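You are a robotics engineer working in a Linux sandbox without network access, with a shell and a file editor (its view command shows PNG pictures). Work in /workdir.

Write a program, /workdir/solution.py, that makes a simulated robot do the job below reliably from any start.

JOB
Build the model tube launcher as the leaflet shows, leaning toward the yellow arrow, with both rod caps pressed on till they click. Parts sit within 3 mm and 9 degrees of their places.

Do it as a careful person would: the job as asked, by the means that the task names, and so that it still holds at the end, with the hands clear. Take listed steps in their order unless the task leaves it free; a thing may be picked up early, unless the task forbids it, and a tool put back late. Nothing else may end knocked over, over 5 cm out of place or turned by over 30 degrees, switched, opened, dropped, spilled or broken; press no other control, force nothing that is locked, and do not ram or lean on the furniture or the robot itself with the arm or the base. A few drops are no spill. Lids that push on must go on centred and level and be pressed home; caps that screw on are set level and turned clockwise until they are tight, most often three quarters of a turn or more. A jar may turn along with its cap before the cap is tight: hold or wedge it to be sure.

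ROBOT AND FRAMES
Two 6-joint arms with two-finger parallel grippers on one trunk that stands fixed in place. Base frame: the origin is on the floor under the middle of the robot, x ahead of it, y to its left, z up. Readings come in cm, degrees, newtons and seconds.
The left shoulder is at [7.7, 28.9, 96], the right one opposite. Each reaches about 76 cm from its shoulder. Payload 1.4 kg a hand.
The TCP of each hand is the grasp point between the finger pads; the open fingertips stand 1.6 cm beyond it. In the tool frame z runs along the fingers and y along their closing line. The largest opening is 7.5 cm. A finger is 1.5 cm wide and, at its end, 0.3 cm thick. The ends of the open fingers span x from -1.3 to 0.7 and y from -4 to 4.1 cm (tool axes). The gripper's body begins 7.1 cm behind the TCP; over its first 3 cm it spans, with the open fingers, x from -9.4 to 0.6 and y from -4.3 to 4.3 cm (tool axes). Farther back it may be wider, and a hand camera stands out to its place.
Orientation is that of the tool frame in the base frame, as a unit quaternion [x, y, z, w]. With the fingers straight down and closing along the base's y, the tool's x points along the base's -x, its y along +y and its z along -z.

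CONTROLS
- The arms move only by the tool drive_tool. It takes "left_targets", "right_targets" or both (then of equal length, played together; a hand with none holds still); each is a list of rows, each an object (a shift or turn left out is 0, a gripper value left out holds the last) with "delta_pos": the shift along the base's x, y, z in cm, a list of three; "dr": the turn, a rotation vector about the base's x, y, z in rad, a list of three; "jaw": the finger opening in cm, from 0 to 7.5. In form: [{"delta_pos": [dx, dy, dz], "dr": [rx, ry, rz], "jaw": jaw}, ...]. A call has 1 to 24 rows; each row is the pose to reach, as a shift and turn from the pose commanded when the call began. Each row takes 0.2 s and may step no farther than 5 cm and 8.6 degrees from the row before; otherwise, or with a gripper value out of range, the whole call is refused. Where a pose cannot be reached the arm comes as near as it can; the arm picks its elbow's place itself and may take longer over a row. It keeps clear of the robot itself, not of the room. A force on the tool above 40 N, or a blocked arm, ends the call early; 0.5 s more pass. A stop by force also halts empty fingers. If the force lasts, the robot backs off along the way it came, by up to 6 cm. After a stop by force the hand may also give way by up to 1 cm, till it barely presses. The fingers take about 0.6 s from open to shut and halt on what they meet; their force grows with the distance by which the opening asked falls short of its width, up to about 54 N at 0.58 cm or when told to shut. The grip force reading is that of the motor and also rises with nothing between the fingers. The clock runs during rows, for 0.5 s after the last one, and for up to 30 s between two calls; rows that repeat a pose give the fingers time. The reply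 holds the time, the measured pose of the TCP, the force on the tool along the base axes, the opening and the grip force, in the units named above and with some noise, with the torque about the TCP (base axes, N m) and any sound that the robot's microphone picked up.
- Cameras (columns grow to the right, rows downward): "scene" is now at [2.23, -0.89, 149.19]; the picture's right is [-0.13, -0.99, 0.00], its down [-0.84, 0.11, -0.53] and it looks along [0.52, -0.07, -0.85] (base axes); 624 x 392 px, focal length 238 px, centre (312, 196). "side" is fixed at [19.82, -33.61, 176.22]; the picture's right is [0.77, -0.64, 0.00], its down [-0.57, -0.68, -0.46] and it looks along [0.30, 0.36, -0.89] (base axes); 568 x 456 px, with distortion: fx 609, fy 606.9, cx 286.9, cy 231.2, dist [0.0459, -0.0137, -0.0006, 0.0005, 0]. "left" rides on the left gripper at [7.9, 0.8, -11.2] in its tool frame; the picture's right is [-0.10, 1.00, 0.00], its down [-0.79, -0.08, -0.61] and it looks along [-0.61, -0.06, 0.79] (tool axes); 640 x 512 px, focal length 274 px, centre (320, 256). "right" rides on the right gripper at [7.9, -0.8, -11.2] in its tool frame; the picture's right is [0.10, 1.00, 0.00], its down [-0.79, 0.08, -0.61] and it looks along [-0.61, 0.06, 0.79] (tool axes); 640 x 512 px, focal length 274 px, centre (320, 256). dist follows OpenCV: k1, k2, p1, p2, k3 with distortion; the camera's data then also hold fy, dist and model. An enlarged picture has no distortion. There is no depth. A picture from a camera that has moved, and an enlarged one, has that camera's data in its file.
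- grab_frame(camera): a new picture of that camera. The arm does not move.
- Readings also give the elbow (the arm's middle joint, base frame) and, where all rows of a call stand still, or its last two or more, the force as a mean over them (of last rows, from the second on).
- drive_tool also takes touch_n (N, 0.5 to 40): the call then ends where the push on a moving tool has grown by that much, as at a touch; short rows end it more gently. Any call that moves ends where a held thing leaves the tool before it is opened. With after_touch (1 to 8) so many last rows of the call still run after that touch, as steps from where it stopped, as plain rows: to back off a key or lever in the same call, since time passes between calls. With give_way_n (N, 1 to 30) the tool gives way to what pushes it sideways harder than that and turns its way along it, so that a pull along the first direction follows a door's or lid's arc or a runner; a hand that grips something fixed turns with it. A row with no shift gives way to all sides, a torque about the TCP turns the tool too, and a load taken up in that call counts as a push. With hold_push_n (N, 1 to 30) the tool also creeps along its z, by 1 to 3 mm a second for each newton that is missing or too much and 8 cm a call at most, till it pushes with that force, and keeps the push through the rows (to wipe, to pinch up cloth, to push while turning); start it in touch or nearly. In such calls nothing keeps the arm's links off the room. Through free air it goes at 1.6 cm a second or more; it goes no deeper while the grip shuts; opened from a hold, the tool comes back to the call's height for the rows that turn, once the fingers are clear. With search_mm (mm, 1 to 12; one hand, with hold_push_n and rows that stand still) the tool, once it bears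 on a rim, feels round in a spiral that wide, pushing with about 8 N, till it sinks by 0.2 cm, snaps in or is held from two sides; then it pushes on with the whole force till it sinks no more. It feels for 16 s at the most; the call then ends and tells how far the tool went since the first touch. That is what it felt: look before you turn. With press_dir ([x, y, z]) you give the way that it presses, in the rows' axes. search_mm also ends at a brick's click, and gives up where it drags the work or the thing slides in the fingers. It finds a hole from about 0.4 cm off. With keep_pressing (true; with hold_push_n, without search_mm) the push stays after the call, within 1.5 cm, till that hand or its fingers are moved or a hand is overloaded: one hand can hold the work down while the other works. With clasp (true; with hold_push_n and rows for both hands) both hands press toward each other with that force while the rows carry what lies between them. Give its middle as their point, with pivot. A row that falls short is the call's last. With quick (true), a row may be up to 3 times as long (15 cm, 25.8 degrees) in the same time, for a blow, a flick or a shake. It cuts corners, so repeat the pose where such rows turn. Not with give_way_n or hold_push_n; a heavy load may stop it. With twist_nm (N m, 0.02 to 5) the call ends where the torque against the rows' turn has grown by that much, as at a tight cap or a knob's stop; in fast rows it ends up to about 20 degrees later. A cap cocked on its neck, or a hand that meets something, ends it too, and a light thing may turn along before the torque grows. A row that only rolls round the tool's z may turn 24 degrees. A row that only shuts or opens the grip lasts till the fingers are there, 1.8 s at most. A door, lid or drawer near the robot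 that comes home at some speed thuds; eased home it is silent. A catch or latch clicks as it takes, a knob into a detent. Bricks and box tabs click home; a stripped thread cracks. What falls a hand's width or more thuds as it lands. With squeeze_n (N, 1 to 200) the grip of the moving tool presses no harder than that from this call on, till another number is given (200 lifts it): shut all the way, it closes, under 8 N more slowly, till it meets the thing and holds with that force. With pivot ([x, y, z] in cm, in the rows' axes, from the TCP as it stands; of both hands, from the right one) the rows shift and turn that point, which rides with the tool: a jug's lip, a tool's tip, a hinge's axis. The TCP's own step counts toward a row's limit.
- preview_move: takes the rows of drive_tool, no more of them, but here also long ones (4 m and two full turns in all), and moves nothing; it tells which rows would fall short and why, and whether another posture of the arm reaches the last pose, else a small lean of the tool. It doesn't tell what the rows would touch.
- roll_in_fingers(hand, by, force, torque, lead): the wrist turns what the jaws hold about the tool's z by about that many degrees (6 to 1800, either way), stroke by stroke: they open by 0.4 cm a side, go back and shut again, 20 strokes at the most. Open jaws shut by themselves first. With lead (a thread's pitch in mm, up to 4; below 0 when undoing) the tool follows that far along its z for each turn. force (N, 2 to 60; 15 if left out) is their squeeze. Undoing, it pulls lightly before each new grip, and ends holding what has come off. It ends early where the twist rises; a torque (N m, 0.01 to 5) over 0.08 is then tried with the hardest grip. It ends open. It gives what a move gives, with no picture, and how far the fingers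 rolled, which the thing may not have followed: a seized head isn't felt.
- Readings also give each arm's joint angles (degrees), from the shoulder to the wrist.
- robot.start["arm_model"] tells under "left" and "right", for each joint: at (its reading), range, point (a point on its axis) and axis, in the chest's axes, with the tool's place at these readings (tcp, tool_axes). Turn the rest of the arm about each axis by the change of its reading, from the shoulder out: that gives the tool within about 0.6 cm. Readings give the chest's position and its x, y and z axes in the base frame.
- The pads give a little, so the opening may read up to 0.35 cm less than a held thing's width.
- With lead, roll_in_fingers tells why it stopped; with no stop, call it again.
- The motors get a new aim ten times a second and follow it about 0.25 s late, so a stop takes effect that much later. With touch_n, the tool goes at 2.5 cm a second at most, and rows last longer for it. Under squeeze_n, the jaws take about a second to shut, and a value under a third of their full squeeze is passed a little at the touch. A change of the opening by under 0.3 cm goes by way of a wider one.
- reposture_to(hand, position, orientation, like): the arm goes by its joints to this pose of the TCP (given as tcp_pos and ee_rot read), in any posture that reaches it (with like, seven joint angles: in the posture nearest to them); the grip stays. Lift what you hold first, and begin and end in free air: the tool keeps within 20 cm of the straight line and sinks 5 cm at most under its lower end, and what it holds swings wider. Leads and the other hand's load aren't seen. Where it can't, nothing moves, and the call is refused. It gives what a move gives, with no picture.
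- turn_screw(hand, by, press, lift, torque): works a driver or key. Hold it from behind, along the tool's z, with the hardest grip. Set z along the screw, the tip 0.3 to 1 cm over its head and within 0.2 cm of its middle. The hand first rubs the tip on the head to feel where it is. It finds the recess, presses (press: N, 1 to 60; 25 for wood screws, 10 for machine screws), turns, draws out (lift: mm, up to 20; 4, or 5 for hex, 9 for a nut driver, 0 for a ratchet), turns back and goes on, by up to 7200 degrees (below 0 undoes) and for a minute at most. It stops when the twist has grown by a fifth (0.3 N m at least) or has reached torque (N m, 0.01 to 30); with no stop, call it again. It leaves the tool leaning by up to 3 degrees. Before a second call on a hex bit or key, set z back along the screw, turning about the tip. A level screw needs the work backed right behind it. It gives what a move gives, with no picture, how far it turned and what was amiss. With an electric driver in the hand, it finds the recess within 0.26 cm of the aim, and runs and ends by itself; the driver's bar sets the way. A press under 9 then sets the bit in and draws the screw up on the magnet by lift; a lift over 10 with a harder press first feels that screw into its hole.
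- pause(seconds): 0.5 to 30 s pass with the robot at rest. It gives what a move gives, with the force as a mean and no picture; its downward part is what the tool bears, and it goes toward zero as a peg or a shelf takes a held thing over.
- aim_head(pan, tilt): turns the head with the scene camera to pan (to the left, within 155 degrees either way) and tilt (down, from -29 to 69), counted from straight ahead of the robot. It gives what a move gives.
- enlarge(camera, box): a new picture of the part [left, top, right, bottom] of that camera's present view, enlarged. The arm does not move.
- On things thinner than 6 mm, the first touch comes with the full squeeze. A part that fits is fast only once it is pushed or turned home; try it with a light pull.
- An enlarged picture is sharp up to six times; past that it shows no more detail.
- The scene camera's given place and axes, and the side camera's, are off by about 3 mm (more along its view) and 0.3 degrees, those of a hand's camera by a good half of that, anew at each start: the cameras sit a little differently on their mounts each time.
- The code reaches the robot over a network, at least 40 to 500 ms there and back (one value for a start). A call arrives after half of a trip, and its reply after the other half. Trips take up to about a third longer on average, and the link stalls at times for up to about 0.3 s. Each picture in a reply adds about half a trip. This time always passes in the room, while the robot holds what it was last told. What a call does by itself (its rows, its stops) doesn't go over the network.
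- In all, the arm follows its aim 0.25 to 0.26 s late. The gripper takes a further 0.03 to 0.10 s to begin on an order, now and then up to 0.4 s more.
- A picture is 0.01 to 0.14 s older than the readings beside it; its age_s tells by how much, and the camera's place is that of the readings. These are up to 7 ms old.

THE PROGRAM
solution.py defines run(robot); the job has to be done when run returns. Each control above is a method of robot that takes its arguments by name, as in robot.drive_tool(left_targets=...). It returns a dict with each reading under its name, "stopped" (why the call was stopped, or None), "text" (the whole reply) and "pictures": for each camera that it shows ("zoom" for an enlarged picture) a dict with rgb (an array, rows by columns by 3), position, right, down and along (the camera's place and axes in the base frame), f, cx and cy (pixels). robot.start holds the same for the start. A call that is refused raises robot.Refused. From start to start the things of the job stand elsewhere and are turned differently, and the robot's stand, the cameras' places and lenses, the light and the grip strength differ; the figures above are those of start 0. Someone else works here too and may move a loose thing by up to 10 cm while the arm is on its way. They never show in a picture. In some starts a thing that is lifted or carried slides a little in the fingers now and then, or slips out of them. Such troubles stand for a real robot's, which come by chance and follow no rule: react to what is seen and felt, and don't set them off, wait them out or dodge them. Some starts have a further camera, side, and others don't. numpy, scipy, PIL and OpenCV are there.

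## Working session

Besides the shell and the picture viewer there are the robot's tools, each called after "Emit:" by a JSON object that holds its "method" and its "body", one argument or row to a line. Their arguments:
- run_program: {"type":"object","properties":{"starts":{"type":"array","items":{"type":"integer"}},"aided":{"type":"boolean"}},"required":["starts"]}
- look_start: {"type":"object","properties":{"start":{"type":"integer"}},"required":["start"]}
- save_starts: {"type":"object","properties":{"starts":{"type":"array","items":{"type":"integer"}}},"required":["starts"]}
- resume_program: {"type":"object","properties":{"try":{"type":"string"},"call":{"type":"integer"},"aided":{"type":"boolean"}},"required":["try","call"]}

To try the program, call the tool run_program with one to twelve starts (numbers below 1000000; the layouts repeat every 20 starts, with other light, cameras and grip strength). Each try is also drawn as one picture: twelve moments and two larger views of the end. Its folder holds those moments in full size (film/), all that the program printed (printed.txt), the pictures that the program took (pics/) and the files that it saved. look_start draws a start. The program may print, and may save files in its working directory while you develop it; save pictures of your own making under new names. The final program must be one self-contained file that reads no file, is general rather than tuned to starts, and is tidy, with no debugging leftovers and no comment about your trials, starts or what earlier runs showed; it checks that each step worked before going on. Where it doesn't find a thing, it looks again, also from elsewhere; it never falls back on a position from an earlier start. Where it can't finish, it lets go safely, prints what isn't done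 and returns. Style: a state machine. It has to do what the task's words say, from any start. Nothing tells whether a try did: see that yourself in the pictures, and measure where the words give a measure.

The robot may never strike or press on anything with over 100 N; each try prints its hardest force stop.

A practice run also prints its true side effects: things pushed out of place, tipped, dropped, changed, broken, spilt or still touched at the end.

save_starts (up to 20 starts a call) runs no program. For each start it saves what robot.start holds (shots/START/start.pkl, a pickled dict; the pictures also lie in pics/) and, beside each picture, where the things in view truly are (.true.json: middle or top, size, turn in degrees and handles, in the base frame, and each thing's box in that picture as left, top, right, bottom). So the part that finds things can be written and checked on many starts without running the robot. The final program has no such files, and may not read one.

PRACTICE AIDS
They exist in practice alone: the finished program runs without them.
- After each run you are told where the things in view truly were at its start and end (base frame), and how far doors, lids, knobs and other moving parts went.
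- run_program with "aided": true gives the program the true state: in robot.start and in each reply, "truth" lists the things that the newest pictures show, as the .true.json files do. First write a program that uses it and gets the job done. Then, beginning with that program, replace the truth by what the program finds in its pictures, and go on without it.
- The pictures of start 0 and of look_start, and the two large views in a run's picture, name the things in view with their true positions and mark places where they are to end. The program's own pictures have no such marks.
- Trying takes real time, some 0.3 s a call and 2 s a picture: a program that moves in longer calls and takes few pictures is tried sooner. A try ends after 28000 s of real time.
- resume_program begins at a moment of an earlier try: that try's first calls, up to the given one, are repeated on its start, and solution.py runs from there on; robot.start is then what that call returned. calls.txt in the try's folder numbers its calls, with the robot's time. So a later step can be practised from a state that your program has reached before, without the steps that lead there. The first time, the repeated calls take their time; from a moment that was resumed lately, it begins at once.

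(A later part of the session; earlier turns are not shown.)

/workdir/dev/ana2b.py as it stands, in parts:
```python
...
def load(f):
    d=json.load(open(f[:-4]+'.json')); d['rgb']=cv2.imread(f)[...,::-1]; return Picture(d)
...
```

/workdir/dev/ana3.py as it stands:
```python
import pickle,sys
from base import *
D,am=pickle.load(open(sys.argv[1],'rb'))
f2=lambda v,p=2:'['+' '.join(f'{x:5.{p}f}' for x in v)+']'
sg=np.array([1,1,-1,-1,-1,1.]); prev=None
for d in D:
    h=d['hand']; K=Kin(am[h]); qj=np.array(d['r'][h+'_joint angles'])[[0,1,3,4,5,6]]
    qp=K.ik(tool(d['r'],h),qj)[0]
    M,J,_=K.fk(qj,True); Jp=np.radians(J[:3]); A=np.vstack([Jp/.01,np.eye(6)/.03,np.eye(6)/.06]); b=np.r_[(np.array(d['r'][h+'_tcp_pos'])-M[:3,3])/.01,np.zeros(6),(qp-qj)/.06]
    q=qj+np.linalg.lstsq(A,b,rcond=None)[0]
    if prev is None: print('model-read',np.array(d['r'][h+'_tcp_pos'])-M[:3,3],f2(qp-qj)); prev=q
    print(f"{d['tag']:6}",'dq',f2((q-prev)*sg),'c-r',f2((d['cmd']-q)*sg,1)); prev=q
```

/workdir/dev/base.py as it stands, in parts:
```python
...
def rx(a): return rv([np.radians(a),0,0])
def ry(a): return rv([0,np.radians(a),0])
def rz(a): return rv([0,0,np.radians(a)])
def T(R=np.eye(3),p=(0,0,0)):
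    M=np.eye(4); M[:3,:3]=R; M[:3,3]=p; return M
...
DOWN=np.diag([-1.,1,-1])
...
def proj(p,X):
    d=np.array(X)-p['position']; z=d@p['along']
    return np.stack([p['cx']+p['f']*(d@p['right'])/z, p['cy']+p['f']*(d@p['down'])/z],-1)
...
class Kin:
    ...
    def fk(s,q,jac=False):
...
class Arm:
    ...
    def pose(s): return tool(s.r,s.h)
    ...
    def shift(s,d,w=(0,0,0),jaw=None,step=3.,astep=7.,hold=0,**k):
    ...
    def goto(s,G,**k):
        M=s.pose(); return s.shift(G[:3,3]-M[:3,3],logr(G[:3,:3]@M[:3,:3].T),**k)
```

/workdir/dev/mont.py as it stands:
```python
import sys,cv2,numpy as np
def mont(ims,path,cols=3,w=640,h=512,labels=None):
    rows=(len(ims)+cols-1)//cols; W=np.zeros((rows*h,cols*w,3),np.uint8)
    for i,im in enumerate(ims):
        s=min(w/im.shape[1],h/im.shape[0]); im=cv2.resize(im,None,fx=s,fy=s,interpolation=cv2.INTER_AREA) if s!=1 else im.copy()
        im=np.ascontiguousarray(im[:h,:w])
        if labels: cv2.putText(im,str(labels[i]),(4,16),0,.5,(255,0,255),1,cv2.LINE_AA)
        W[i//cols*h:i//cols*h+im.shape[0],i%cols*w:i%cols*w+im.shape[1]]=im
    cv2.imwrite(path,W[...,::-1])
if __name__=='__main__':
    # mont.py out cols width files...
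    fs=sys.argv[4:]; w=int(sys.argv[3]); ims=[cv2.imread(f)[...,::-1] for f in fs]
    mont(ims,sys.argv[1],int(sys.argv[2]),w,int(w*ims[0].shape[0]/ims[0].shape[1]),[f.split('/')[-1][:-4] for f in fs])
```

Emit:
{"method": "run_program", "body": {
  "starts": [2]
}}

```text
start 2: the program ran to its end; ended at 87 s after 82 calls; force stops 0; side effects: none; picture: runs/008_start2/film.png
truly, at the start (base frame, cm): launcher cradle middle [59.6, 22.0, 78.4], turned -90.0 degrees; breech plate middle [51.9, 22.0, 75.5], turned -90.0 degrees; spacer middle [44.0, -10.0, 76.1], turned -90.0 degrees; spacer middle [44.0, -15.5, 76.1], turned -90.0 degrees; guide plate middle [43.1, 22.0, 75.3], turned -90.0 degrees; red launch tube middle [58.0, -12.0, 80.3], turned -90.0 degrees; blue launch tube middle [58.0, -21.6, 80.3], turned -90.0 degrees; red launch tube middle [58.0, -16.8, 80.3], turned -90.0 degrees; blue launch tube middle [52.0, -16.8, 80.3], turned -90.0 degrees; red launch tube middle [52.0, -12.0, 80.3], turned -90.0 degrees; blue launch tube middle [52.0, -21.6, 80.3], turned -90.0 degrees; rod cap middle [44.0, -21.0, 75.6], turned -90.0 degrees; rod cap middle [44.0, -26.5, 75.6], turned -90.0 degrees; launcher mount middle [48.5, 3.0, 77.7], turned -90.0 degrees; teal t-shirt middle [44.8, -40.5, 76.2], its own corners (two of the hem, then the upper outer ends) [[49.9, -38.2, 74.3], [44.4, -41.1, 74.2], [41.6, -34.3, 74.1], [49.2, -52.0, 74.1]], the middle of its top edge [40.3, -44.0, 74.2], 22% lying open; launcher board middle [51.5, 3.0, 75.5], turned -90.0 degrees
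truly, at the end (base frame, cm): launcher cradle middle [59.6, 22.0, 78.4], turned -90.0 degrees; breech plate middle [51.9, 22.0, 75.5], turned -90.0 degrees; spacer middle [44.0, -10.0, 76.1], turned -90.0 degrees; spacer middle [44.0, -15.5, 76.1], turned -90.0 degrees; guide plate middle [43.1, 22.0, 75.3], turned -90.0 degrees; red launch tube middle [58.0, -12.0, 80.3], turned -90.0 degrees; blue launch tube middle [58.0, -21.6, 80.3], turned -90.0 degrees; red launch tube middle [58.0, -16.8, 80.3], turned -90.0 degrees; blue launch tube middle [52.0, -16.8, 80.3], turned -90.0 degrees; red launch tube middle [52.0, -12.0, 80.3], turned -90.0 degrees; blue launch tube middle [52.0, -21.6, 80.3], turned -90.0 degrees; rod cap middle [44.0, -21.0, 75.6], turned -90.0 degrees; rod cap middle [44.0, -26.5, 75.6], turned -90.0 degrees; launcher mount middle [48.5, 3.0, 77.7], turned -90.0 degrees; launcher board middle [51.5, 3.0, 75.5], turned -90.0 degrees; orange t-shirt middle [46.7, 46.5, 76.5], its own corners (two of the hem, then the upper outer ends) [[45.2, 42.7, 74.2], [50.2, 46.7, 77.9], [57.4, 48.7, 75.8], [36.2, 41.3, 74.1]], the middle of its top edge [52.0, 58.4, 74.5], 22% lying open
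```

```bash
cd /workdir/dev; python3 ana3.py ../runs/008_start2/exp.pkl
```

```text
model-read [-0.03073206  0.00643128  0.01782582] [ 0.04  0.06 -0.16  0.19  0.05  0.05]
arrive dq [ 0.00  0.00 -0.00 -0.00 -0.00  0.00] c-r [ -0.3   1.8  -0.5   1.9  -0.5  -0.8]
big    dq [ 1.48  2.38  0.34  2.15  0.21  0.51] c-r [  0.2   1.5   1.2   1.7   1.3   0.7]
big    dq [ 2.00  1.43  1.20  2.58  2.30  1.87] c-r [  0.2   2.0   2.0   1.1   1.0   0.9]
pause  dq [-0.00 -0.01  0.02  0.13  0.01  0.12] c-r [  0.2   2.0   2.0   1.0   1.0   0.7]
pause  dq [ 0.01  0.01  0.03 -0.00  0.00  0.00] c-r [  0.2   2.0   2.0   1.0   1.0   0.7]
pause  dq [ 0.01  0.04  0.09 -0.02  0.01 -0.02] c-r [  0.2   2.0   1.9   1.0   1.0   0.8]
small  dq [ 0.06  0.49  0.70  0.15 -0.00  0.10] c-r [  0.3   1.6   1.3   1.0   1.1   0.8]
small  dq [ 0.02  0.04  0.09 -0.04 -0.01  0.21] c-r [  0.3   1.7   1.3   1.1   1.2   0.6]
small  dq [ 0.02  0.44  0.94  0.11  0.31  0.08] c-r [  0.4   1.3   0.4   1.1   1.0   0.7]
small  dq [ 0.05  0.31  0.41 -0.00 -0.04  0.00] c-r [  0.5   1.1   0.1   1.2   1.1   0.8]
small  dq [ 0.07  0.13  0.27 -0.02  0.11  0.33] c-r [  0.5   1.1  -0.0   1.3   1.1   0.5]
small  dq [ 0.23  0.02 -0.03  0.04 -0.01  0.18] c-r [  0.4   1.2   0.1   1.4   1.2   0.4]
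small  dq [ 0.01  0.01  0.02  0.36  0.31  0.01] c-r [  0.5   1.3   0.2   1.1   1.0   0.5]
small  dq [ 0.12  0.04  0.05 -0.01 -0.00  0.08] c-r [  0.4   1.3   0.2   1.3   1.1   0.6]
small  dq [ 0.15  0.09 -0.13  0.11  0.01  0.10] c-r [  0.4   1.3   0.4   1.2   1.2   0.6]
small  dq [ 0.03  0.03  0.12 -0.01  0.20 -0.00] c-r [  0.5   1.4   0.4   1.3   1.1   0.7]
small  dq [ 0.08 -0.03 -0.14  0.08 -0.01  0.01] c-r [  0.5   1.5   0.7   1.4   1.2   0.7]
small  dq [ 0.16  0.19  0.18  0.03  0.02  0.09] c-r [  0.4   1.4   0.6   1.4   1.3   0.8]
small  dq [-0.02  0.12  0.22  0.32  0.59 -0.01] c-r [  0.5   1.4   0.5   1.2   0.8   0.9]
small  dq [ 0.10 -0.01 -0.04  0.07 -0.01  0.10] c-r [  0.5   1.5   0.6   1.3   0.9   0.9]
small  dq [ 0.18 -0.04 -0.18  0.07 -0.00  0.11] c-r [  0.4   1.7   0.9   1.3   1.0   0.8]
small  dq [ 0.07  0.14  0.04  0.02  0.01  0.38] c-r [  0.5   1.6   1.0   1.4   1.1   0.6]
small  dq [ 0.25  0.09  0.19  0.26 -0.01  0.11] c-r [  0.3   1.6   0.9   1.2   1.2   0.6]
small  dq [ 0.02 -0.02 -0.07  0.08  0.19 -0.07] c-r [  0.4   1.8   1.0   1.2   1.1   0.7]
small  dq [ 0.09  0.12  0.05  0.00  0.01  0.08] c-r [  0.4   1.7   1.1   1.3   1.2   0.8]
small  dq [ 0.04  0.30  0.62  0.11  0.30  0.40] c-r [  0.5   1.5   0.6   1.3   1.0   0.5]
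small  dq [ 0.08 -0.04 -0.08  0.07  0.07 -0.00] c-r [  0.5   1.7   0.8   1.3   1.0   0.6]
small  dq [ 0.10  0.03  0.08  0.15  0.22 -0.00] c-r [  0.5   1.8   0.8   1.3   0.9   0.7]
small  dq [ 0.13  0.00 -0.08  0.16 -0.01  0.11] c-r [  0.5   1.9   1.0   1.2   1.0   0.7]
small  dq [ 0.15  0.55  0.42  0.03  0.02  0.10] c-r [  0.4   1.4   0.6   1.3   1.1   0.7]
small  dq [ 0.02 -0.04 -0.08  0.09  0.19 -0.00] c-r [  0.5   1.5   0.8   1.3   1.0   0.8]
centre dq [-0.04  0.08 -0.20 -0.31 -0.18 -0.02] c-r [  0.1  -0.4   0.1   0.4  -0.0   0.1]
p-1.0  dq [ 0.01  0.07 -0.81 -0.12 -0.01  0.03] c-r [  0.1  -0.5   0.9   0.5  -0.0   0.1]
p-1.0  dq [ 0.02  0.04  0.11 -0.08  0.01 -0.01] c-r [  0.1  -0.3   0.3   0.3  -0.1   0.2]
p-1.2  dq [ 0.01 -0.04 -0.11  0.07 -0.11 -0.00] c-r [  0.1  -0.1   0.9  -0.1   0.0   0.2]
p-1.2  dq [ 0.00 -0.03 -0.12  0.04 -0.02 -0.01] c-r [  0.1  -0.1   0.9  -0.1  -0.1   0.2]
p-1.4  dq [-0.03 -0.00  0.05 -0.19 -0.06  0.03] c-r [  0.2  -0.1   0.8   0.1  -0.1   0.2]
p-1.4  dq [-0.04 -0.15  0.01  0.16 -0.01 -0.02] c-r [  0.1   0.1   0.9  -0.3  -0.1   0.3]
p-1.6  dq [-0.03 -0.25 -0.24 -0.06 -0.12 -0.07] c-r [  0.1   0.1   1.1  -0.1   0.0   0.2]
p-1.6  dq [ 0.01 -0.52 -1.40 -0.14 -0.00  0.08] c-r [  0.1   0.2   1.5   0.3  -0.1   0.2]
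p-1.8  dq [ 0.03 -0.35 -1.13 -0.03 -0.08  0.00] c-r [  0.1  -0.1   1.1   0.3  -0.0   0.2]
p-1.8  dq [-0.02 -0.25 -0.45 -0.19 -0.11 -0.00] c-r [  0.1  -0.3   0.5   0.5   0.0   0.2]
p-2.0  dq [ 0.01 -1.57 -2.52  0.23 -0.30  0.01] c-r [  0.1   0.8   2.0   0.5   0.2   0.1]
p-2.0  dq [-0.03 -1.52 -1.11 -0.13 -0.30 -0.01] c-r [  0.1   0.8   1.7   0.5   0.2   0.2]
p1.0   dq [-0.05 -0.01  0.21 -0.13  0.01 -0.01] c-r [  0.2  -0.8   0.3   0.5  -0.0   0.2]
p1.0   dq [-0.01 -0.03 -0.03  0.05 -0.00 -0.00] c-r [  0.2  -0.7   0.4   0.4  -0.0   0.2]
p1.2   dq [ 0.09  0.06  0.14 -0.09 -0.01  0.04] c-r [  0.0  -0.7   0.3   0.4   0.0   0.1]
p1.2   dq [ 0.02 -0.05 -0.05  0.03  0.02  0.17] c-r [  0.1  -0.6   0.5   0.3  -0.1   0.2]
p1.4   dq [-0.00  0.05  0.13  0.28 -0.01  0.09] c-r [  0.1  -0.7   0.3   0.2   0.0   0.1]
p1.4   dq [ 0.06 -0.03 -0.04  0.29 -0.02  0.10] c-r [  0.1  -0.6   0.4   0.2  -0.0   0.1]
p1.6   dq [-0.07 -0.06  0.41  0.25  0.02  0.10] c-r [  0.2  -0.5   0.1   0.1   0.0   0.1]
p1.6   dq [ 0.05  0.04  0.61  0.02  0.08  0.12] c-r [  0.0  -0.6  -0.0   0.3  -0.0   0.0]
p1.8   dq [-0.03 -0.07 -0.03  0.16  0.20  0.19] c-r [  0.1  -0.5   0.6   0.2  -0.1   0.0]
p1.8   dq [ 0.03  0.02  0.23  0.24  0.11  0.31] c-r [  0.1  -0.6   0.3   0.2   0.0  -0.1]
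p2.0   dq [-0.08  0.27  1.08  0.19  0.39  0.39] c-r [  0.1  -0.6  -0.1  -0.1  -0.1  -0.1]
p2.0   dq [ 0.01  0.03  0.23  0.25  0.30  0.48] c-r [  0.0  -0.4   0.6  -0.1  -0.1  -0.0]
```

```bash
cd /workdir/dev; cat > ana3b.py <<'E'
import pickle,sys
from base import *
D,am=pickle.load(open(sys.argv[1],'rb'))
f2=lambda v,p=2:'['+' '.join(f'{x:5.{p}f}' for x in v)+']'
sg=np.array([1,1,-1,-1,-1,1.]); E=[];Tq=[]
for i,d in enumerate(D):
    h=d['hand']; K=Kin(am[h]); qj=np.array(d['r'][h+'_joint angles'])[[0,1,3,4,5,6]]
    M,J,_=K.fk(qj,True); tau=J.T@np.r_[np.array(d['r'][h+'_ft_force'])/100,d['r'][h+'_moment']]
    E.append(d['cmd']-qj); Tq.append(tau)
    if i<16 or 38<i<46: print(f"{d['tag']:6}",f2(qj,1),'c-r',f2((d['cmd']-qj)*sg,1),'tau',f2(-tau*sg))
E=np.array(E);Tq=np.array(Tq)
for j in range(6):
    p=np.polyfit(np.radians(E[:,j]),-Tq[:,j],1); print(j,p,np.corrcoef(E[:,j],Tq[:,j])[0,1])
print(D[3]['r'])
E
python3 ana3b.py ../runs/008_start2/exp.pkl
```

```text
arrive [ 42.8  44.8  54.9  60.9 106.1  40.5] c-r [ -0.3   1.8  -0.4   1.8  -0.5  -0.7] tau [-0.05  0.10  0.09  0.21 -0.05 -0.01]
big    [ 44.3  47.1  54.6  58.8 105.9  41.0] c-r [  0.2   1.5   1.3   1.7   1.3   0.8] tau [-0.04 -1.00  1.60  1.29  0.04  0.20]
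big    [ 46.3  48.6  53.4  56.2 103.6  42.9] c-r [  0.2   2.0   2.1   1.1   1.0   0.9] tau [ 0.14 -0.90  1.62  1.39  0.10  0.21]
pause  [ 46.3  48.6  53.3  56.1 103.6  43.0] c-r [  0.2   2.0   2.0   1.0   1.0   0.8] tau [ 0.63 -1.02  1.69  1.41  0.23  0.24]
pause  [ 46.3  48.6  53.3  56.1 103.6  43.0] c-r [  0.2   2.0   2.0   1.0   1.0   0.8] tau [ 0.45 -1.62  2.01  1.42  0.18  0.26]
pause  [ 46.3  48.6  53.2  56.1 103.6  43.0] c-r [  0.2   2.0   1.9   1.0   1.0   0.8] tau [ 0.79 -1.04  1.49  1.15  0.28  0.24]
small  [ 46.4  49.1  52.5  56.0 103.6  43.1] c-r [  0.2   1.6   1.3   1.0   1.1   0.8] tau [ 0.07 -1.02  1.96  1.72  0.06  0.22]
small  [ 46.4  49.1  52.4  56.0 103.6  43.3] c-r [  0.3   1.7   1.3   1.1   1.2   0.7] tau [ 0.03 -0.86  1.49  1.29  0.01  0.20]
small  [ 46.4  49.6  51.5  55.9 103.3  43.4] c-r [  0.4   1.3   0.5   1.1   1.0   0.7] tau [ 0.50 -0.94  1.64  1.41  0.18  0.23]
small  [ 46.5  49.9  51.1  55.9 103.3  43.4] c-r [  0.4   1.1   0.2   1.2   1.1   0.8] tau [ 0.34 -0.54  1.33  1.27  0.17  0.21]
small  [ 46.5  50.0  50.8  55.9 103.2  43.7] c-r [  0.5   1.1  -0.0   1.3   1.1   0.6] tau [-0.10 -0.27  0.26  0.16 -0.00  0.05]
small  [ 46.8  50.0  50.8  55.9 103.2  43.9] c-r [  0.3   1.2   0.1   1.4   1.2   0.5] tau [ 0.10 -0.07  0.60  0.69  0.07  0.10]
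small  [ 46.8  50.0  50.8  55.5 102.9  43.9] c-r [  0.4   1.3   0.2   1.1   1.0   0.6] tau [ 0.45  0.24  0.47  0.74  0.23  0.15]
small  [ 46.9  50.1  50.8  55.5 102.9  44.0] c-r [  0.4   1.3   0.3   1.2   1.1   0.6] tau [-0.15 -0.37  0.75  0.71 -0.04  0.10]
small  [ 47.1  50.2  50.8  55.4 102.9  44.1] c-r [  0.3   1.3   0.4   1.2   1.2   0.6] tau [ 0.13 -0.71  1.11  0.93  0.08  0.17]
small  [ 47.1  50.2  50.8  55.4 102.7  44.1] c-r [  0.4   1.4   0.5   1.3   1.1   0.7] tau [ 0.05 -0.32  0.66  0.62  0.06  0.11]
p-1.6  [ 48.5  50.8  52.4  54.5 101.6  45.5] c-r [  0.1   0.1   1.5   0.3  -0.1   0.2] tau [ 0.33 -0.86  0.88  0.53  0.10  0.09]
p-1.8  [ 48.5  50.4  53.5  54.6 101.7  45.5] c-r [  0.1  -0.0   1.1   0.3   0.0   0.2] tau [ 0.18 -1.00  1.21  0.83  0.03  0.10]
p-1.8  [ 48.5  50.2  53.9  54.8 101.8  45.5] c-r [  0.1  -0.3   0.5   0.6   0.0   0.2] tau [-0.32  0.23 -0.97 -0.99 -0.10 -0.16]
p-2.0  [ 48.5  48.6  56.5  54.5 102.1  45.5] c-r [  0.1   0.8   2.1   0.5   0.2   0.1] tau [ 0.11 -0.49  0.88  0.74  0.07  0.12]
p-2.0  [ 48.5  47.1  57.6  54.6 102.4  45.5] c-r [  0.1   0.7   1.8   0.4   0.2   0.2] tau [ 0.07 -1.12  1.53  1.09  0.02  0.18]
p1.0   [ 48.4  47.1  57.4  54.8 102.4  45.5] c-r [  0.2  -0.8   0.3   0.5  -0.0   0.2] tau [-0.10  0.09 -0.45 -0.44 -0.03 -0.06]
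p1.0   [ 48.4  47.0  57.4  54.7 102.4  45.5] c-r [  0.2  -0.7   0.4   0.4   0.0   0.2] tau [ 0.19 -0.66  0.45  0.12  0.08  0.02]
0 [10.80290192  0.03763516] -0.12559714592784504
1 [-11.90568609  -0.25016615] 0.42005573826150566
2 [45.12073042 -0.08644577] -0.5727678947955427
3 [4.26831502e+01 1.74762528e-02] -0.6084730012024856
4 [ 4.61343275e+00 -2.32138183e-03] -0.4885380829935153
5 [ 1.41101019e+01 -3.11277744e-03] -0.7692239164648095
{'stopped': None, 'clock': 14.4, 'left_tcp_pos': [25.71, 45.4, 101.76], 'left_ee_rot': [-0.005, 1.0, 0.004, 0.004], 'left_ft_force': [2.3, 1.0, 0.9], 'left_mean force': [1.93, 0.96, 1.0], 'left_moment': [-0.01, -0.08, 0.05], 'left_opening': 7.5, 'left_grasp_force': 0.1, 'left_joint angles': [-32.6, 3.0, 0.0, 92.9, 83.5, 90.2, -32.0], 'left_elbow': [8.79, 31.8, 122.4], 'right_tcp_pos': [43.41, 7.72, 90.57], 'right_ee_rot': [-0.005, 0.975, 0.051, 0.216], 'right_ft_force': [-2.9, -4.6, -1.3], 'right_mean force': [-3.68, -4.19, -0.94], 'right_moment': [-0.08, 0.01, 0.0], 'right_opening': 7.5, 'right_grasp_force': 0.1, 'right_joint angles': [46.3, 48.6, 0.0, 53.3, 56.1, 103.6, 43.0], 'right_elbow': [21.13, -14.2, 113.5], 'chest position': [0.01, -0.01, 95.99], 'chest axes': [[1.0, 0.0, 0.0], [0.0, 1.0, 0.0], [0.0, 0.0, 1.0]], 'head pan, tilt': [7.0, 60.4]}
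```

```bash
cd /workdir/dev; cat > exp4.py <<'E'
def run(robot):
    import pickle
    L=Arm(robot,'left'); Rr=Arm(robot,'right'); out=[]
    def rec(tag,r,pic): out.append({'tag':tag,'r':{k:v for k,v in r.items() if k not in('pictures','text')},'pic':pic})
    try:
        L.goto(T(DOWN,[25,45,102]))
        Rr.goto(T(ry(-10)@DOWN,[45,-30,92])); Rr.goto(T(ry(-15)@DOWN,[48,-32,88]))
        for j in(7.5,5.,1.5,0.):
            Rr.shift([0,0,0],jaw=j,hold=4); rec(f'R{j}',Rr.r,robot.grab_frame(camera='right')['pictures']['right'])
            rec(f'Rz{j}',Rr.r,robot.enlarge(camera='right',box=[220,170,420,330])['pictures']['zoom'])
        Rr.shift([0,0,0],jaw=3,hold=4)
        robot.aim_head(pan=-10,tilt=52)
        for tag,G in(('top',T(ry(-50)@DOWN,[47,-5,104])),('side',T(ry(-50)@rx(0)@rz(90)@DOWN,[47,-5,104])),('side2',T(rx(40)@rz(90)@DOWN@rz(0),[38,-3,104])),('front',T(rx(40)@DOWN,[38,-3,104]))):
            Rr.goto(G); p=robot.grab_frame(camera='scene')['pictures']['scene']; u,v=proj(p,(Rr.pose()@[-1,0,-4,1])[:3])
            rec(tag,Rr.r,robot.enlarge(camera='scene',box=[float(x) for x in(u-75,v-47,u+75,v+47)])['pictures']['zoom'])
    finally: pickle.dump(out,open('exp.pkl','wb'))
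E
cat base.py exp4.py > ../solution.py
```

```text
(no output)
```

Emit:
{"method": "run_program", "body": {
  "starts": [3]
}}

```text
start 3: the program ran to its end; ended at 35 s after 29 calls; force stops 0; side effects: none; picture: runs/009_start3/film.png
truly, at the start (base frame, cm): launcher cradle middle [59.6, 22.0, 78.4], turned -90.0 degrees; breech plate middle [51.9, 22.0, 75.5], turned -90.0 degrees; spacer middle [44.0, -10.0, 76.1], turned -90.0 degrees; spacer middle [44.0, -15.5, 76.1], turned -90.0 degrees; guide plate middle [43.1, 22.0, 75.3], turned -90.0 degrees; red launch tube middle [58.0, -12.0, 80.3], turned -90.0 degrees; blue launch tube middle [58.0, -21.6, 80.3], turned -90.0 degrees; red launch tube middle [58.0, -16.8, 80.3], turned -90.0 degrees; blue launch tube middle [52.0, -16.8, 80.3], turned -90.0 degrees; red launch tube middle [52.0, -12.0, 80.3], turned -90.0 degrees; blue launch tube middle [52.0, -21.6, 80.3], turned -90.0 degrees; rod cap middle [44.0, -21.0, 75.6], turned -90.0 degrees; rod cap middle [44.0, -26.5, 75.6], turned -90.0 degrees; teal t-shirt middle [44.8, -40.5, 76.2], its own corners (two of the hem, then the upper outer ends) [[49.9, -38.2, 74.3], [44.4, -41.1, 74.2], [41.6, -34.3, 74.1], [49.2, -52.0, 74.1]], the middle of its top edge [40.3, -44.0, 74.2], 22% lying open; launcher mount middle [48.5, 3.0, 77.7], turned -90.0 degrees; launcher board middle [51.5, 3.0, 75.5], turned -90.0 degrees
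truly, at the end (base frame, cm): launcher cradle middle [59.6, 22.0, 78.4], turned -90.0 degrees; breech plate middle [51.9, 22.0, 75.5], turned -90.0 degrees; spacer middle [44.0, -10.0, 76.1], turned -90.0 degrees; spacer middle [44.0, -15.5, 76.1], turned -90.0 degrees; guide plate middle [43.1, 22.0, 75.3], turned -90.0 degrees; red launch tube middle [58.0, -12.0, 80.3], turned -90.0 degrees; blue launch tube middle [58.0, -21.6, 80.3], turned -90.0 degrees; red launch tube middle [58.0, -16.8, 80.3], turned -90.0 degrees; blue launch tube middle [52.0, -16.8, 80.3], turned -90.0 degrees; red launch tube middle [52.0, -12.0, 80.3], turned -90.0 degrees; blue launch tube middle [52.0, -21.6, 80.3], turned -90.0 degrees; rod cap middle [44.0, -21.0, 75.6], turned -90.0 degrees; rod cap middle [44.0, -26.5, 75.6], turned -90.0 degrees; launcher mount middle [48.5, 3.0, 77.7], turned -90.0 degrees; orange t-shirt middle [46.7, 46.5, 76.5], its own corners (two of the hem, then the upper outer ends) [[45.2, 42.7, 74.2], [50.2, 46.7, 77.9], [57.4, 48.7, 75.8], [36.2, 41.3, 74.1]], the middle of its top edge [52.0, 58.4, 74.5], 22% lying open; launcher board middle [51.5, 3.0, 75.5], turned -90.0 degrees
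```

```bash
cd /workdir/dev; python3 -c "
import pickle
from mont import mont
D=pickle.load(open('../runs/009_start3/exp.pkl','rb'))
print([(d['tag'],d['r']['right_opening'],d['r']['right_grasp_force']) for d in D])
S=[D[i] for i in (0,4,7,8,9,11)]
mont([d['pic']['rgb'] for d in S],'../pics/m0.png',labels=[d['tag'] for d in S])
"
```

```text
[('R7.5', 7.5, 0.0), ('Rz7.5', 7.5, 0.0), ('R5.0', 5.0, 0.1), ('Rz5.0', 5.0, 0.1), ('R1.5', 1.5, 0.1), ('Rz1.5', 1.5, 0.1), ('R0.0', 0.0, 39.2), ('Rz0.0', 0.0, 39.2), ('top', 3.0, 0.1), ('side', 3.0, 0.0), ('side2', 3.0, 0.1), ('front', 3.0, 0.1)]
```

View /workdir/pics/m0.png

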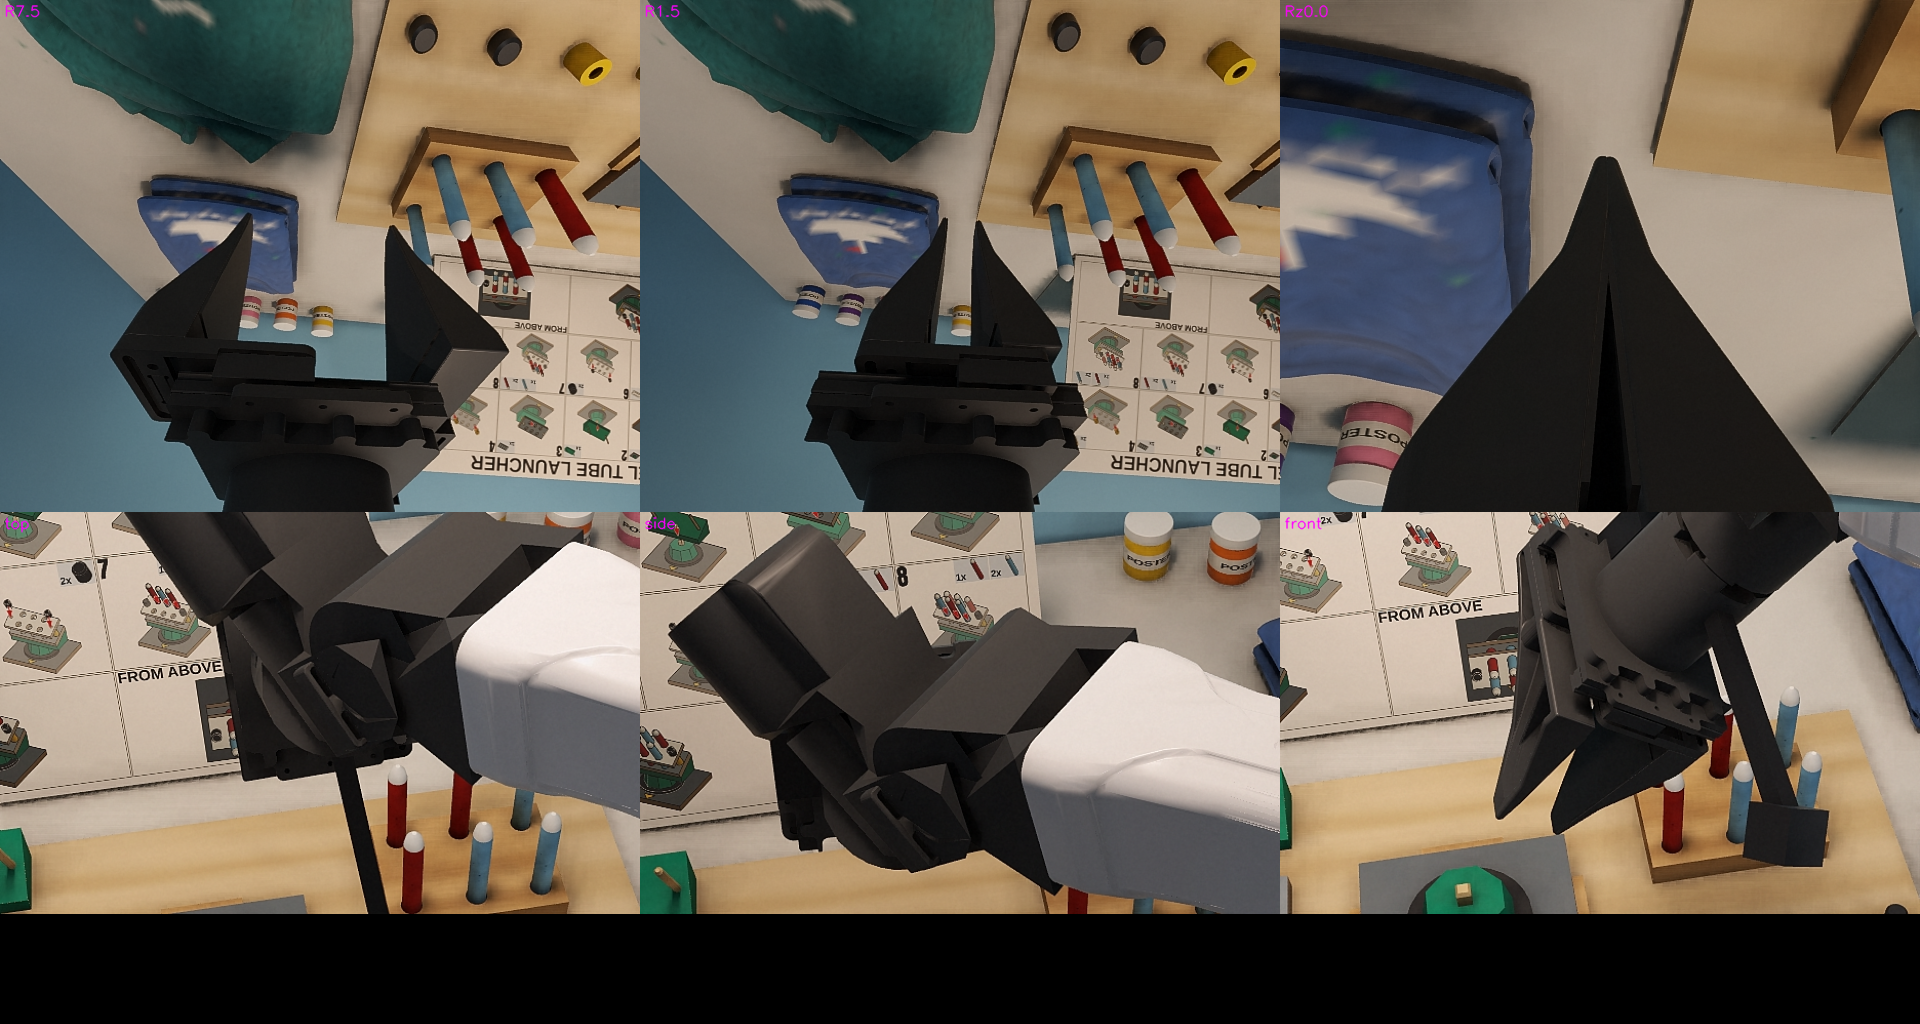

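```bash
cd /workdir; ls; ls dev runs; cat dev/p1_geom.py
```

```text
dev
pics
runs
shots
solution.py
start0
summ.py
summ.txt
dev:
ana1.py
ana2.py
ana2b.py
ana3.py
ana3b.py
base.py
exp1.py
exp2.py
exp3.py
exp4.py
geo0.py
geo1.py
kin2.py
kin_test.py
models_par.py
mont.py
p1_geom.py
p3_fit.py
photo1.py

runs:
002_start0
003_start1
003_start10
003_start11
003_start12
003_start2
003_start3
003_start4
003_start5
003_start6
003_start7
003_start8
003_start9
004_start0
005_start0
006_start1
007_start2
008_start2
009_start3
"""Builds the model tube launcher with two arms, guided by the head and hand cameras.

Every part has a small solid model whose edges are fitted to the pictures. The arms'
own readings are only good to some millimetres and degrees, so each grasp and each
fit is aimed by where the hand's camera sees the part and its place.
Lengths are in cm, angles in degrees unless a rotation vector is meant.
"""
import cv2
import numpy as np
from scipy.spatial import ConvexHull
from scipy.spatial.transform import Rotation

inv = np.linalg.inv
norm = np.linalg.norm
X, Y, Z = np.eye(3)


# ---------------------------------------------------------------- poses

def turn(vector):
    """Rotation matrix of a rotation vector (rad)."""
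    return cv2.Rodrigues(np.asarray(vector, float))[0]


def turn_vector(matrix):
    return Rotation.from_matrix(matrix[:3, :3]).as_rotvec()


def pose(rotation=np.eye(3), position=(0, 0, 0)):
    out = np.eye(4)
    out[:3, :3] = rotation
    out[:3, 3] = position
    return out


def shift(x=0.0, y=0.0, z=0.0):
    return pose(position=(x, y, z))


def spin(axis, degrees):
    return pose(turn(np.radians(degrees) * np.asarray(axis)))


def apply(transform, points):
    return np.asarray(points, float) @ transform[:3, :3].T + transform[:3, 3]


def unit(vector):
    vector = np.asarray(vector, float)
    return vector / np.maximum(norm(vector, axis=-1, keepdims=True), 1e-12)


def angle(a, b):
    return np.degrees(np.arccos(np.clip(unit(a) @ unit(b), -1, 1)))


def swing(a, b):
    """The least rotation that takes direction a to direction b."""
    return turn(unit(np.cross(a, b)) * np.radians(angle(a, b)))


def heading(transform):
    return np.degrees(np.arctan2(transform[1, 0], transform[0, 0]))


# ---------------------------------------------------------------- solid models

class Shape:
    """Points along a thing's edges, and the convex solids that it is made of."""

    def __init__(self):
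        self.point = np.zeros((0, 3))
        self.tangent = np.zeros((0, 3))
        self.faces = np.zeros((0, 2, 3))
        self.cones = []
        self.solids = []

    def _edge(self, point, tangent, first, second):
        point, tangent, first, second = np.broadcast_arrays(point, tangent, first, second)
        self.point = np.vstack([self.point, point])
        self.tangent = np.vstack([self.tangent, unit(tangent)])
        self.faces = np.vstack([self.faces, np.stack([first, second], 1)])

    def line(self, a, b, first, second, pitch=0.25):
        a, b = np.asarray(a, float), np.asarray(b, float)
        count = max(2, int(round(norm(b - a) / pitch)))
        along = (np.arange(count)[:, None] + 0.75) / (count + 0.5)
        self._edge(a + along * (b - a), b - a, first, second)
        return self

    def solid(self, corners):
        corners = np.asarray(corners, float)
        planes = np.unique(ConvexHull(corners).equations.round(5), axis=0)
        middle = corners.mean(0)
        self.solids.append((planes, middle, norm(corners - middle, axis=1).max()))
        return self

    def block(self, lower, upper, pitch=0.25):
        """A convex block between two outlines of equally many corners."""
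        lower, upper = np.asarray(lower, float), np.asarray(upper, float)
        middle = (lower.mean(0) + upper.mean(0)) / 2

        def outward(a, b, c):
            normal = unit(np.cross(b - a, c - a))
            return normal * np.sign(normal @ (a - middle))

        count = len(lower)
        sides = [outward(lower[i], lower[(i + 1) % count], upper[i]) for i in range(count)]
        for i, side in enumerate(sides):
            j = (i + 1) % count
            self.line(lower[i], lower[j], side, outward(*lower[:3]), pitch)
            self.line(upper[i], upper[j], side, outward(*upper[:3]), pitch)
            self.line(lower[i], upper[i], side, sides[i - 1], pitch)
        return self.solid(np.vstack([lower, upper]))

    def circle(self, x, y, z, radius, first=(0, 1), second=(0, 1), count=24):
        """A rim about z; the normals of the faces that meet in it are (radial, axial)."""
        radial = ring(1.0, 0.0, count)
        self._edge(radial * radius + (x, y, z), np.cross(Z, radial),
                   first[0] * radial + first[1] * Z, second[0] * radial + second[1] * Z)
        return self

    def lathe(self, profile, rims, y=0.0, count=24):
        """A convex round body from (radius, z) pairs; rims lists those that show as edges."""
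        steps = np.diff(np.asarray(profile, float), axis=0)
        normals = [(0, -1)] + [unit((dz, -dr)) for dr, dz in steps] + [(0, 1)]
        for i in rims:
            self.circle(0, y, profile[i][1], profile[i][0], normals[i], normals[i + 1], count)
        for (r0, z0), (r1, z1) in zip(profile, profile[1:]):
            self.cones.append((np.array([0, y, z0]), np.array([0, y, z1]), r0, r1))
        return self.solid(np.vstack([ring(r, z, 12) + y * Y for r, z in profile]))

    def add(self, other, place=np.eye(4)):
        rotation = place[:3, :3]
        self._edge(apply(place, other.point), other.tangent @ rotation.T,
                   other.faces[:, 0] @ rotation.T, other.faces[:, 1] @ rotation.T)
        self.cones += [(apply(place, a), apply(place, b), r0, r1) for a, b, r0, r1 in other.cones]
        self.solids += [(planes @ inv(place), apply(place, middle), radius)
                        for planes, middle, radius in other.solids]
        return self

    def outline(self, eye):
        """Points and tangents of the edges and outlines that show from eye."""
        sight = unit(eye - self.point)
        facing = np.einsum('nkc,nc->nk', self.faces, sight)
        sliver = (facing.min(1) > 0) & (facing.min(1) < 0.06)
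        shown = (facing.max(1) > 0.06) & ~sliver
        points, tangents = [self.point[shown]], [self.tangent[shown]]
        for a, b, r0, r1 in self.cones:
            length = norm(b - a)
            axis = (b - a) / length
            height = (eye - a) @ axis
            across = eye - a - height * axis
            cosine = (r0 + (r1 - r0) * height / length) / max(norm(across), 1e-6)
            if abs(cosine) >= 0.98:
                continue
            count = max(2, int(round(length / 0.18)))
            along = (np.arange(count)[:, None] + 0.5) / count
            for side in (-1, 1):
                radial = cosine * unit(across) + side * np.sqrt(1 - cosine ** 2) * np.cross(axis, unit(across))
                start, end = a + r0 * radial, b + r1 * radial
                points.append(start + along * (end - start))
                tangents.append(np.tile(unit(end - start), (count, 1)))
        points, tangents = np.vstack(points), np.vstack(tangents)
        free = ~self.hides(points, eye, -0.03)
        return points[free], tangents[free]

    def hides(self, points, eye, margin):
        """Which points lie behind (or in) this thing, grown by margin, as seen from eye."""
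        hidden = np.zeros(len(points), bool)
        rays = eye - points
        sight = unit(rays)
        for planes, middle, radius in self.solids:
            near = np.flatnonzero(norm(np.cross(middle - points, sight), axis=1) < radius + abs(margin))
            depth = points[near] @ planes[:, :3].T + planes[:, 3] - margin
            rate = rays[near] @ planes[:, :3].T
            rate[np.abs(rate) < 1e-9] = 1e-9
            reach = -depth / rate
            enter = np.where(rate < 0, reach, 0).max(1, initial=0)
            leave = np.where(rate > 0, reach, 1).min(1, initial=1)
            hidden[near[enter < leave]] = True
        return hidden


def ring(radius, z, count):
    angles = (np.arange(count) + 0.5) * 2 * np.pi / count
    return np.column_stack([radius * np.cos(angles), radius * np.sin(angles), np.full(count, z)])


def square(half_x, half_y, z):
    return [(-half_x, -half_y, z), (half_x, -half_y, z), (half_x, half_y, z), (-half_x, half_y, z)]
```

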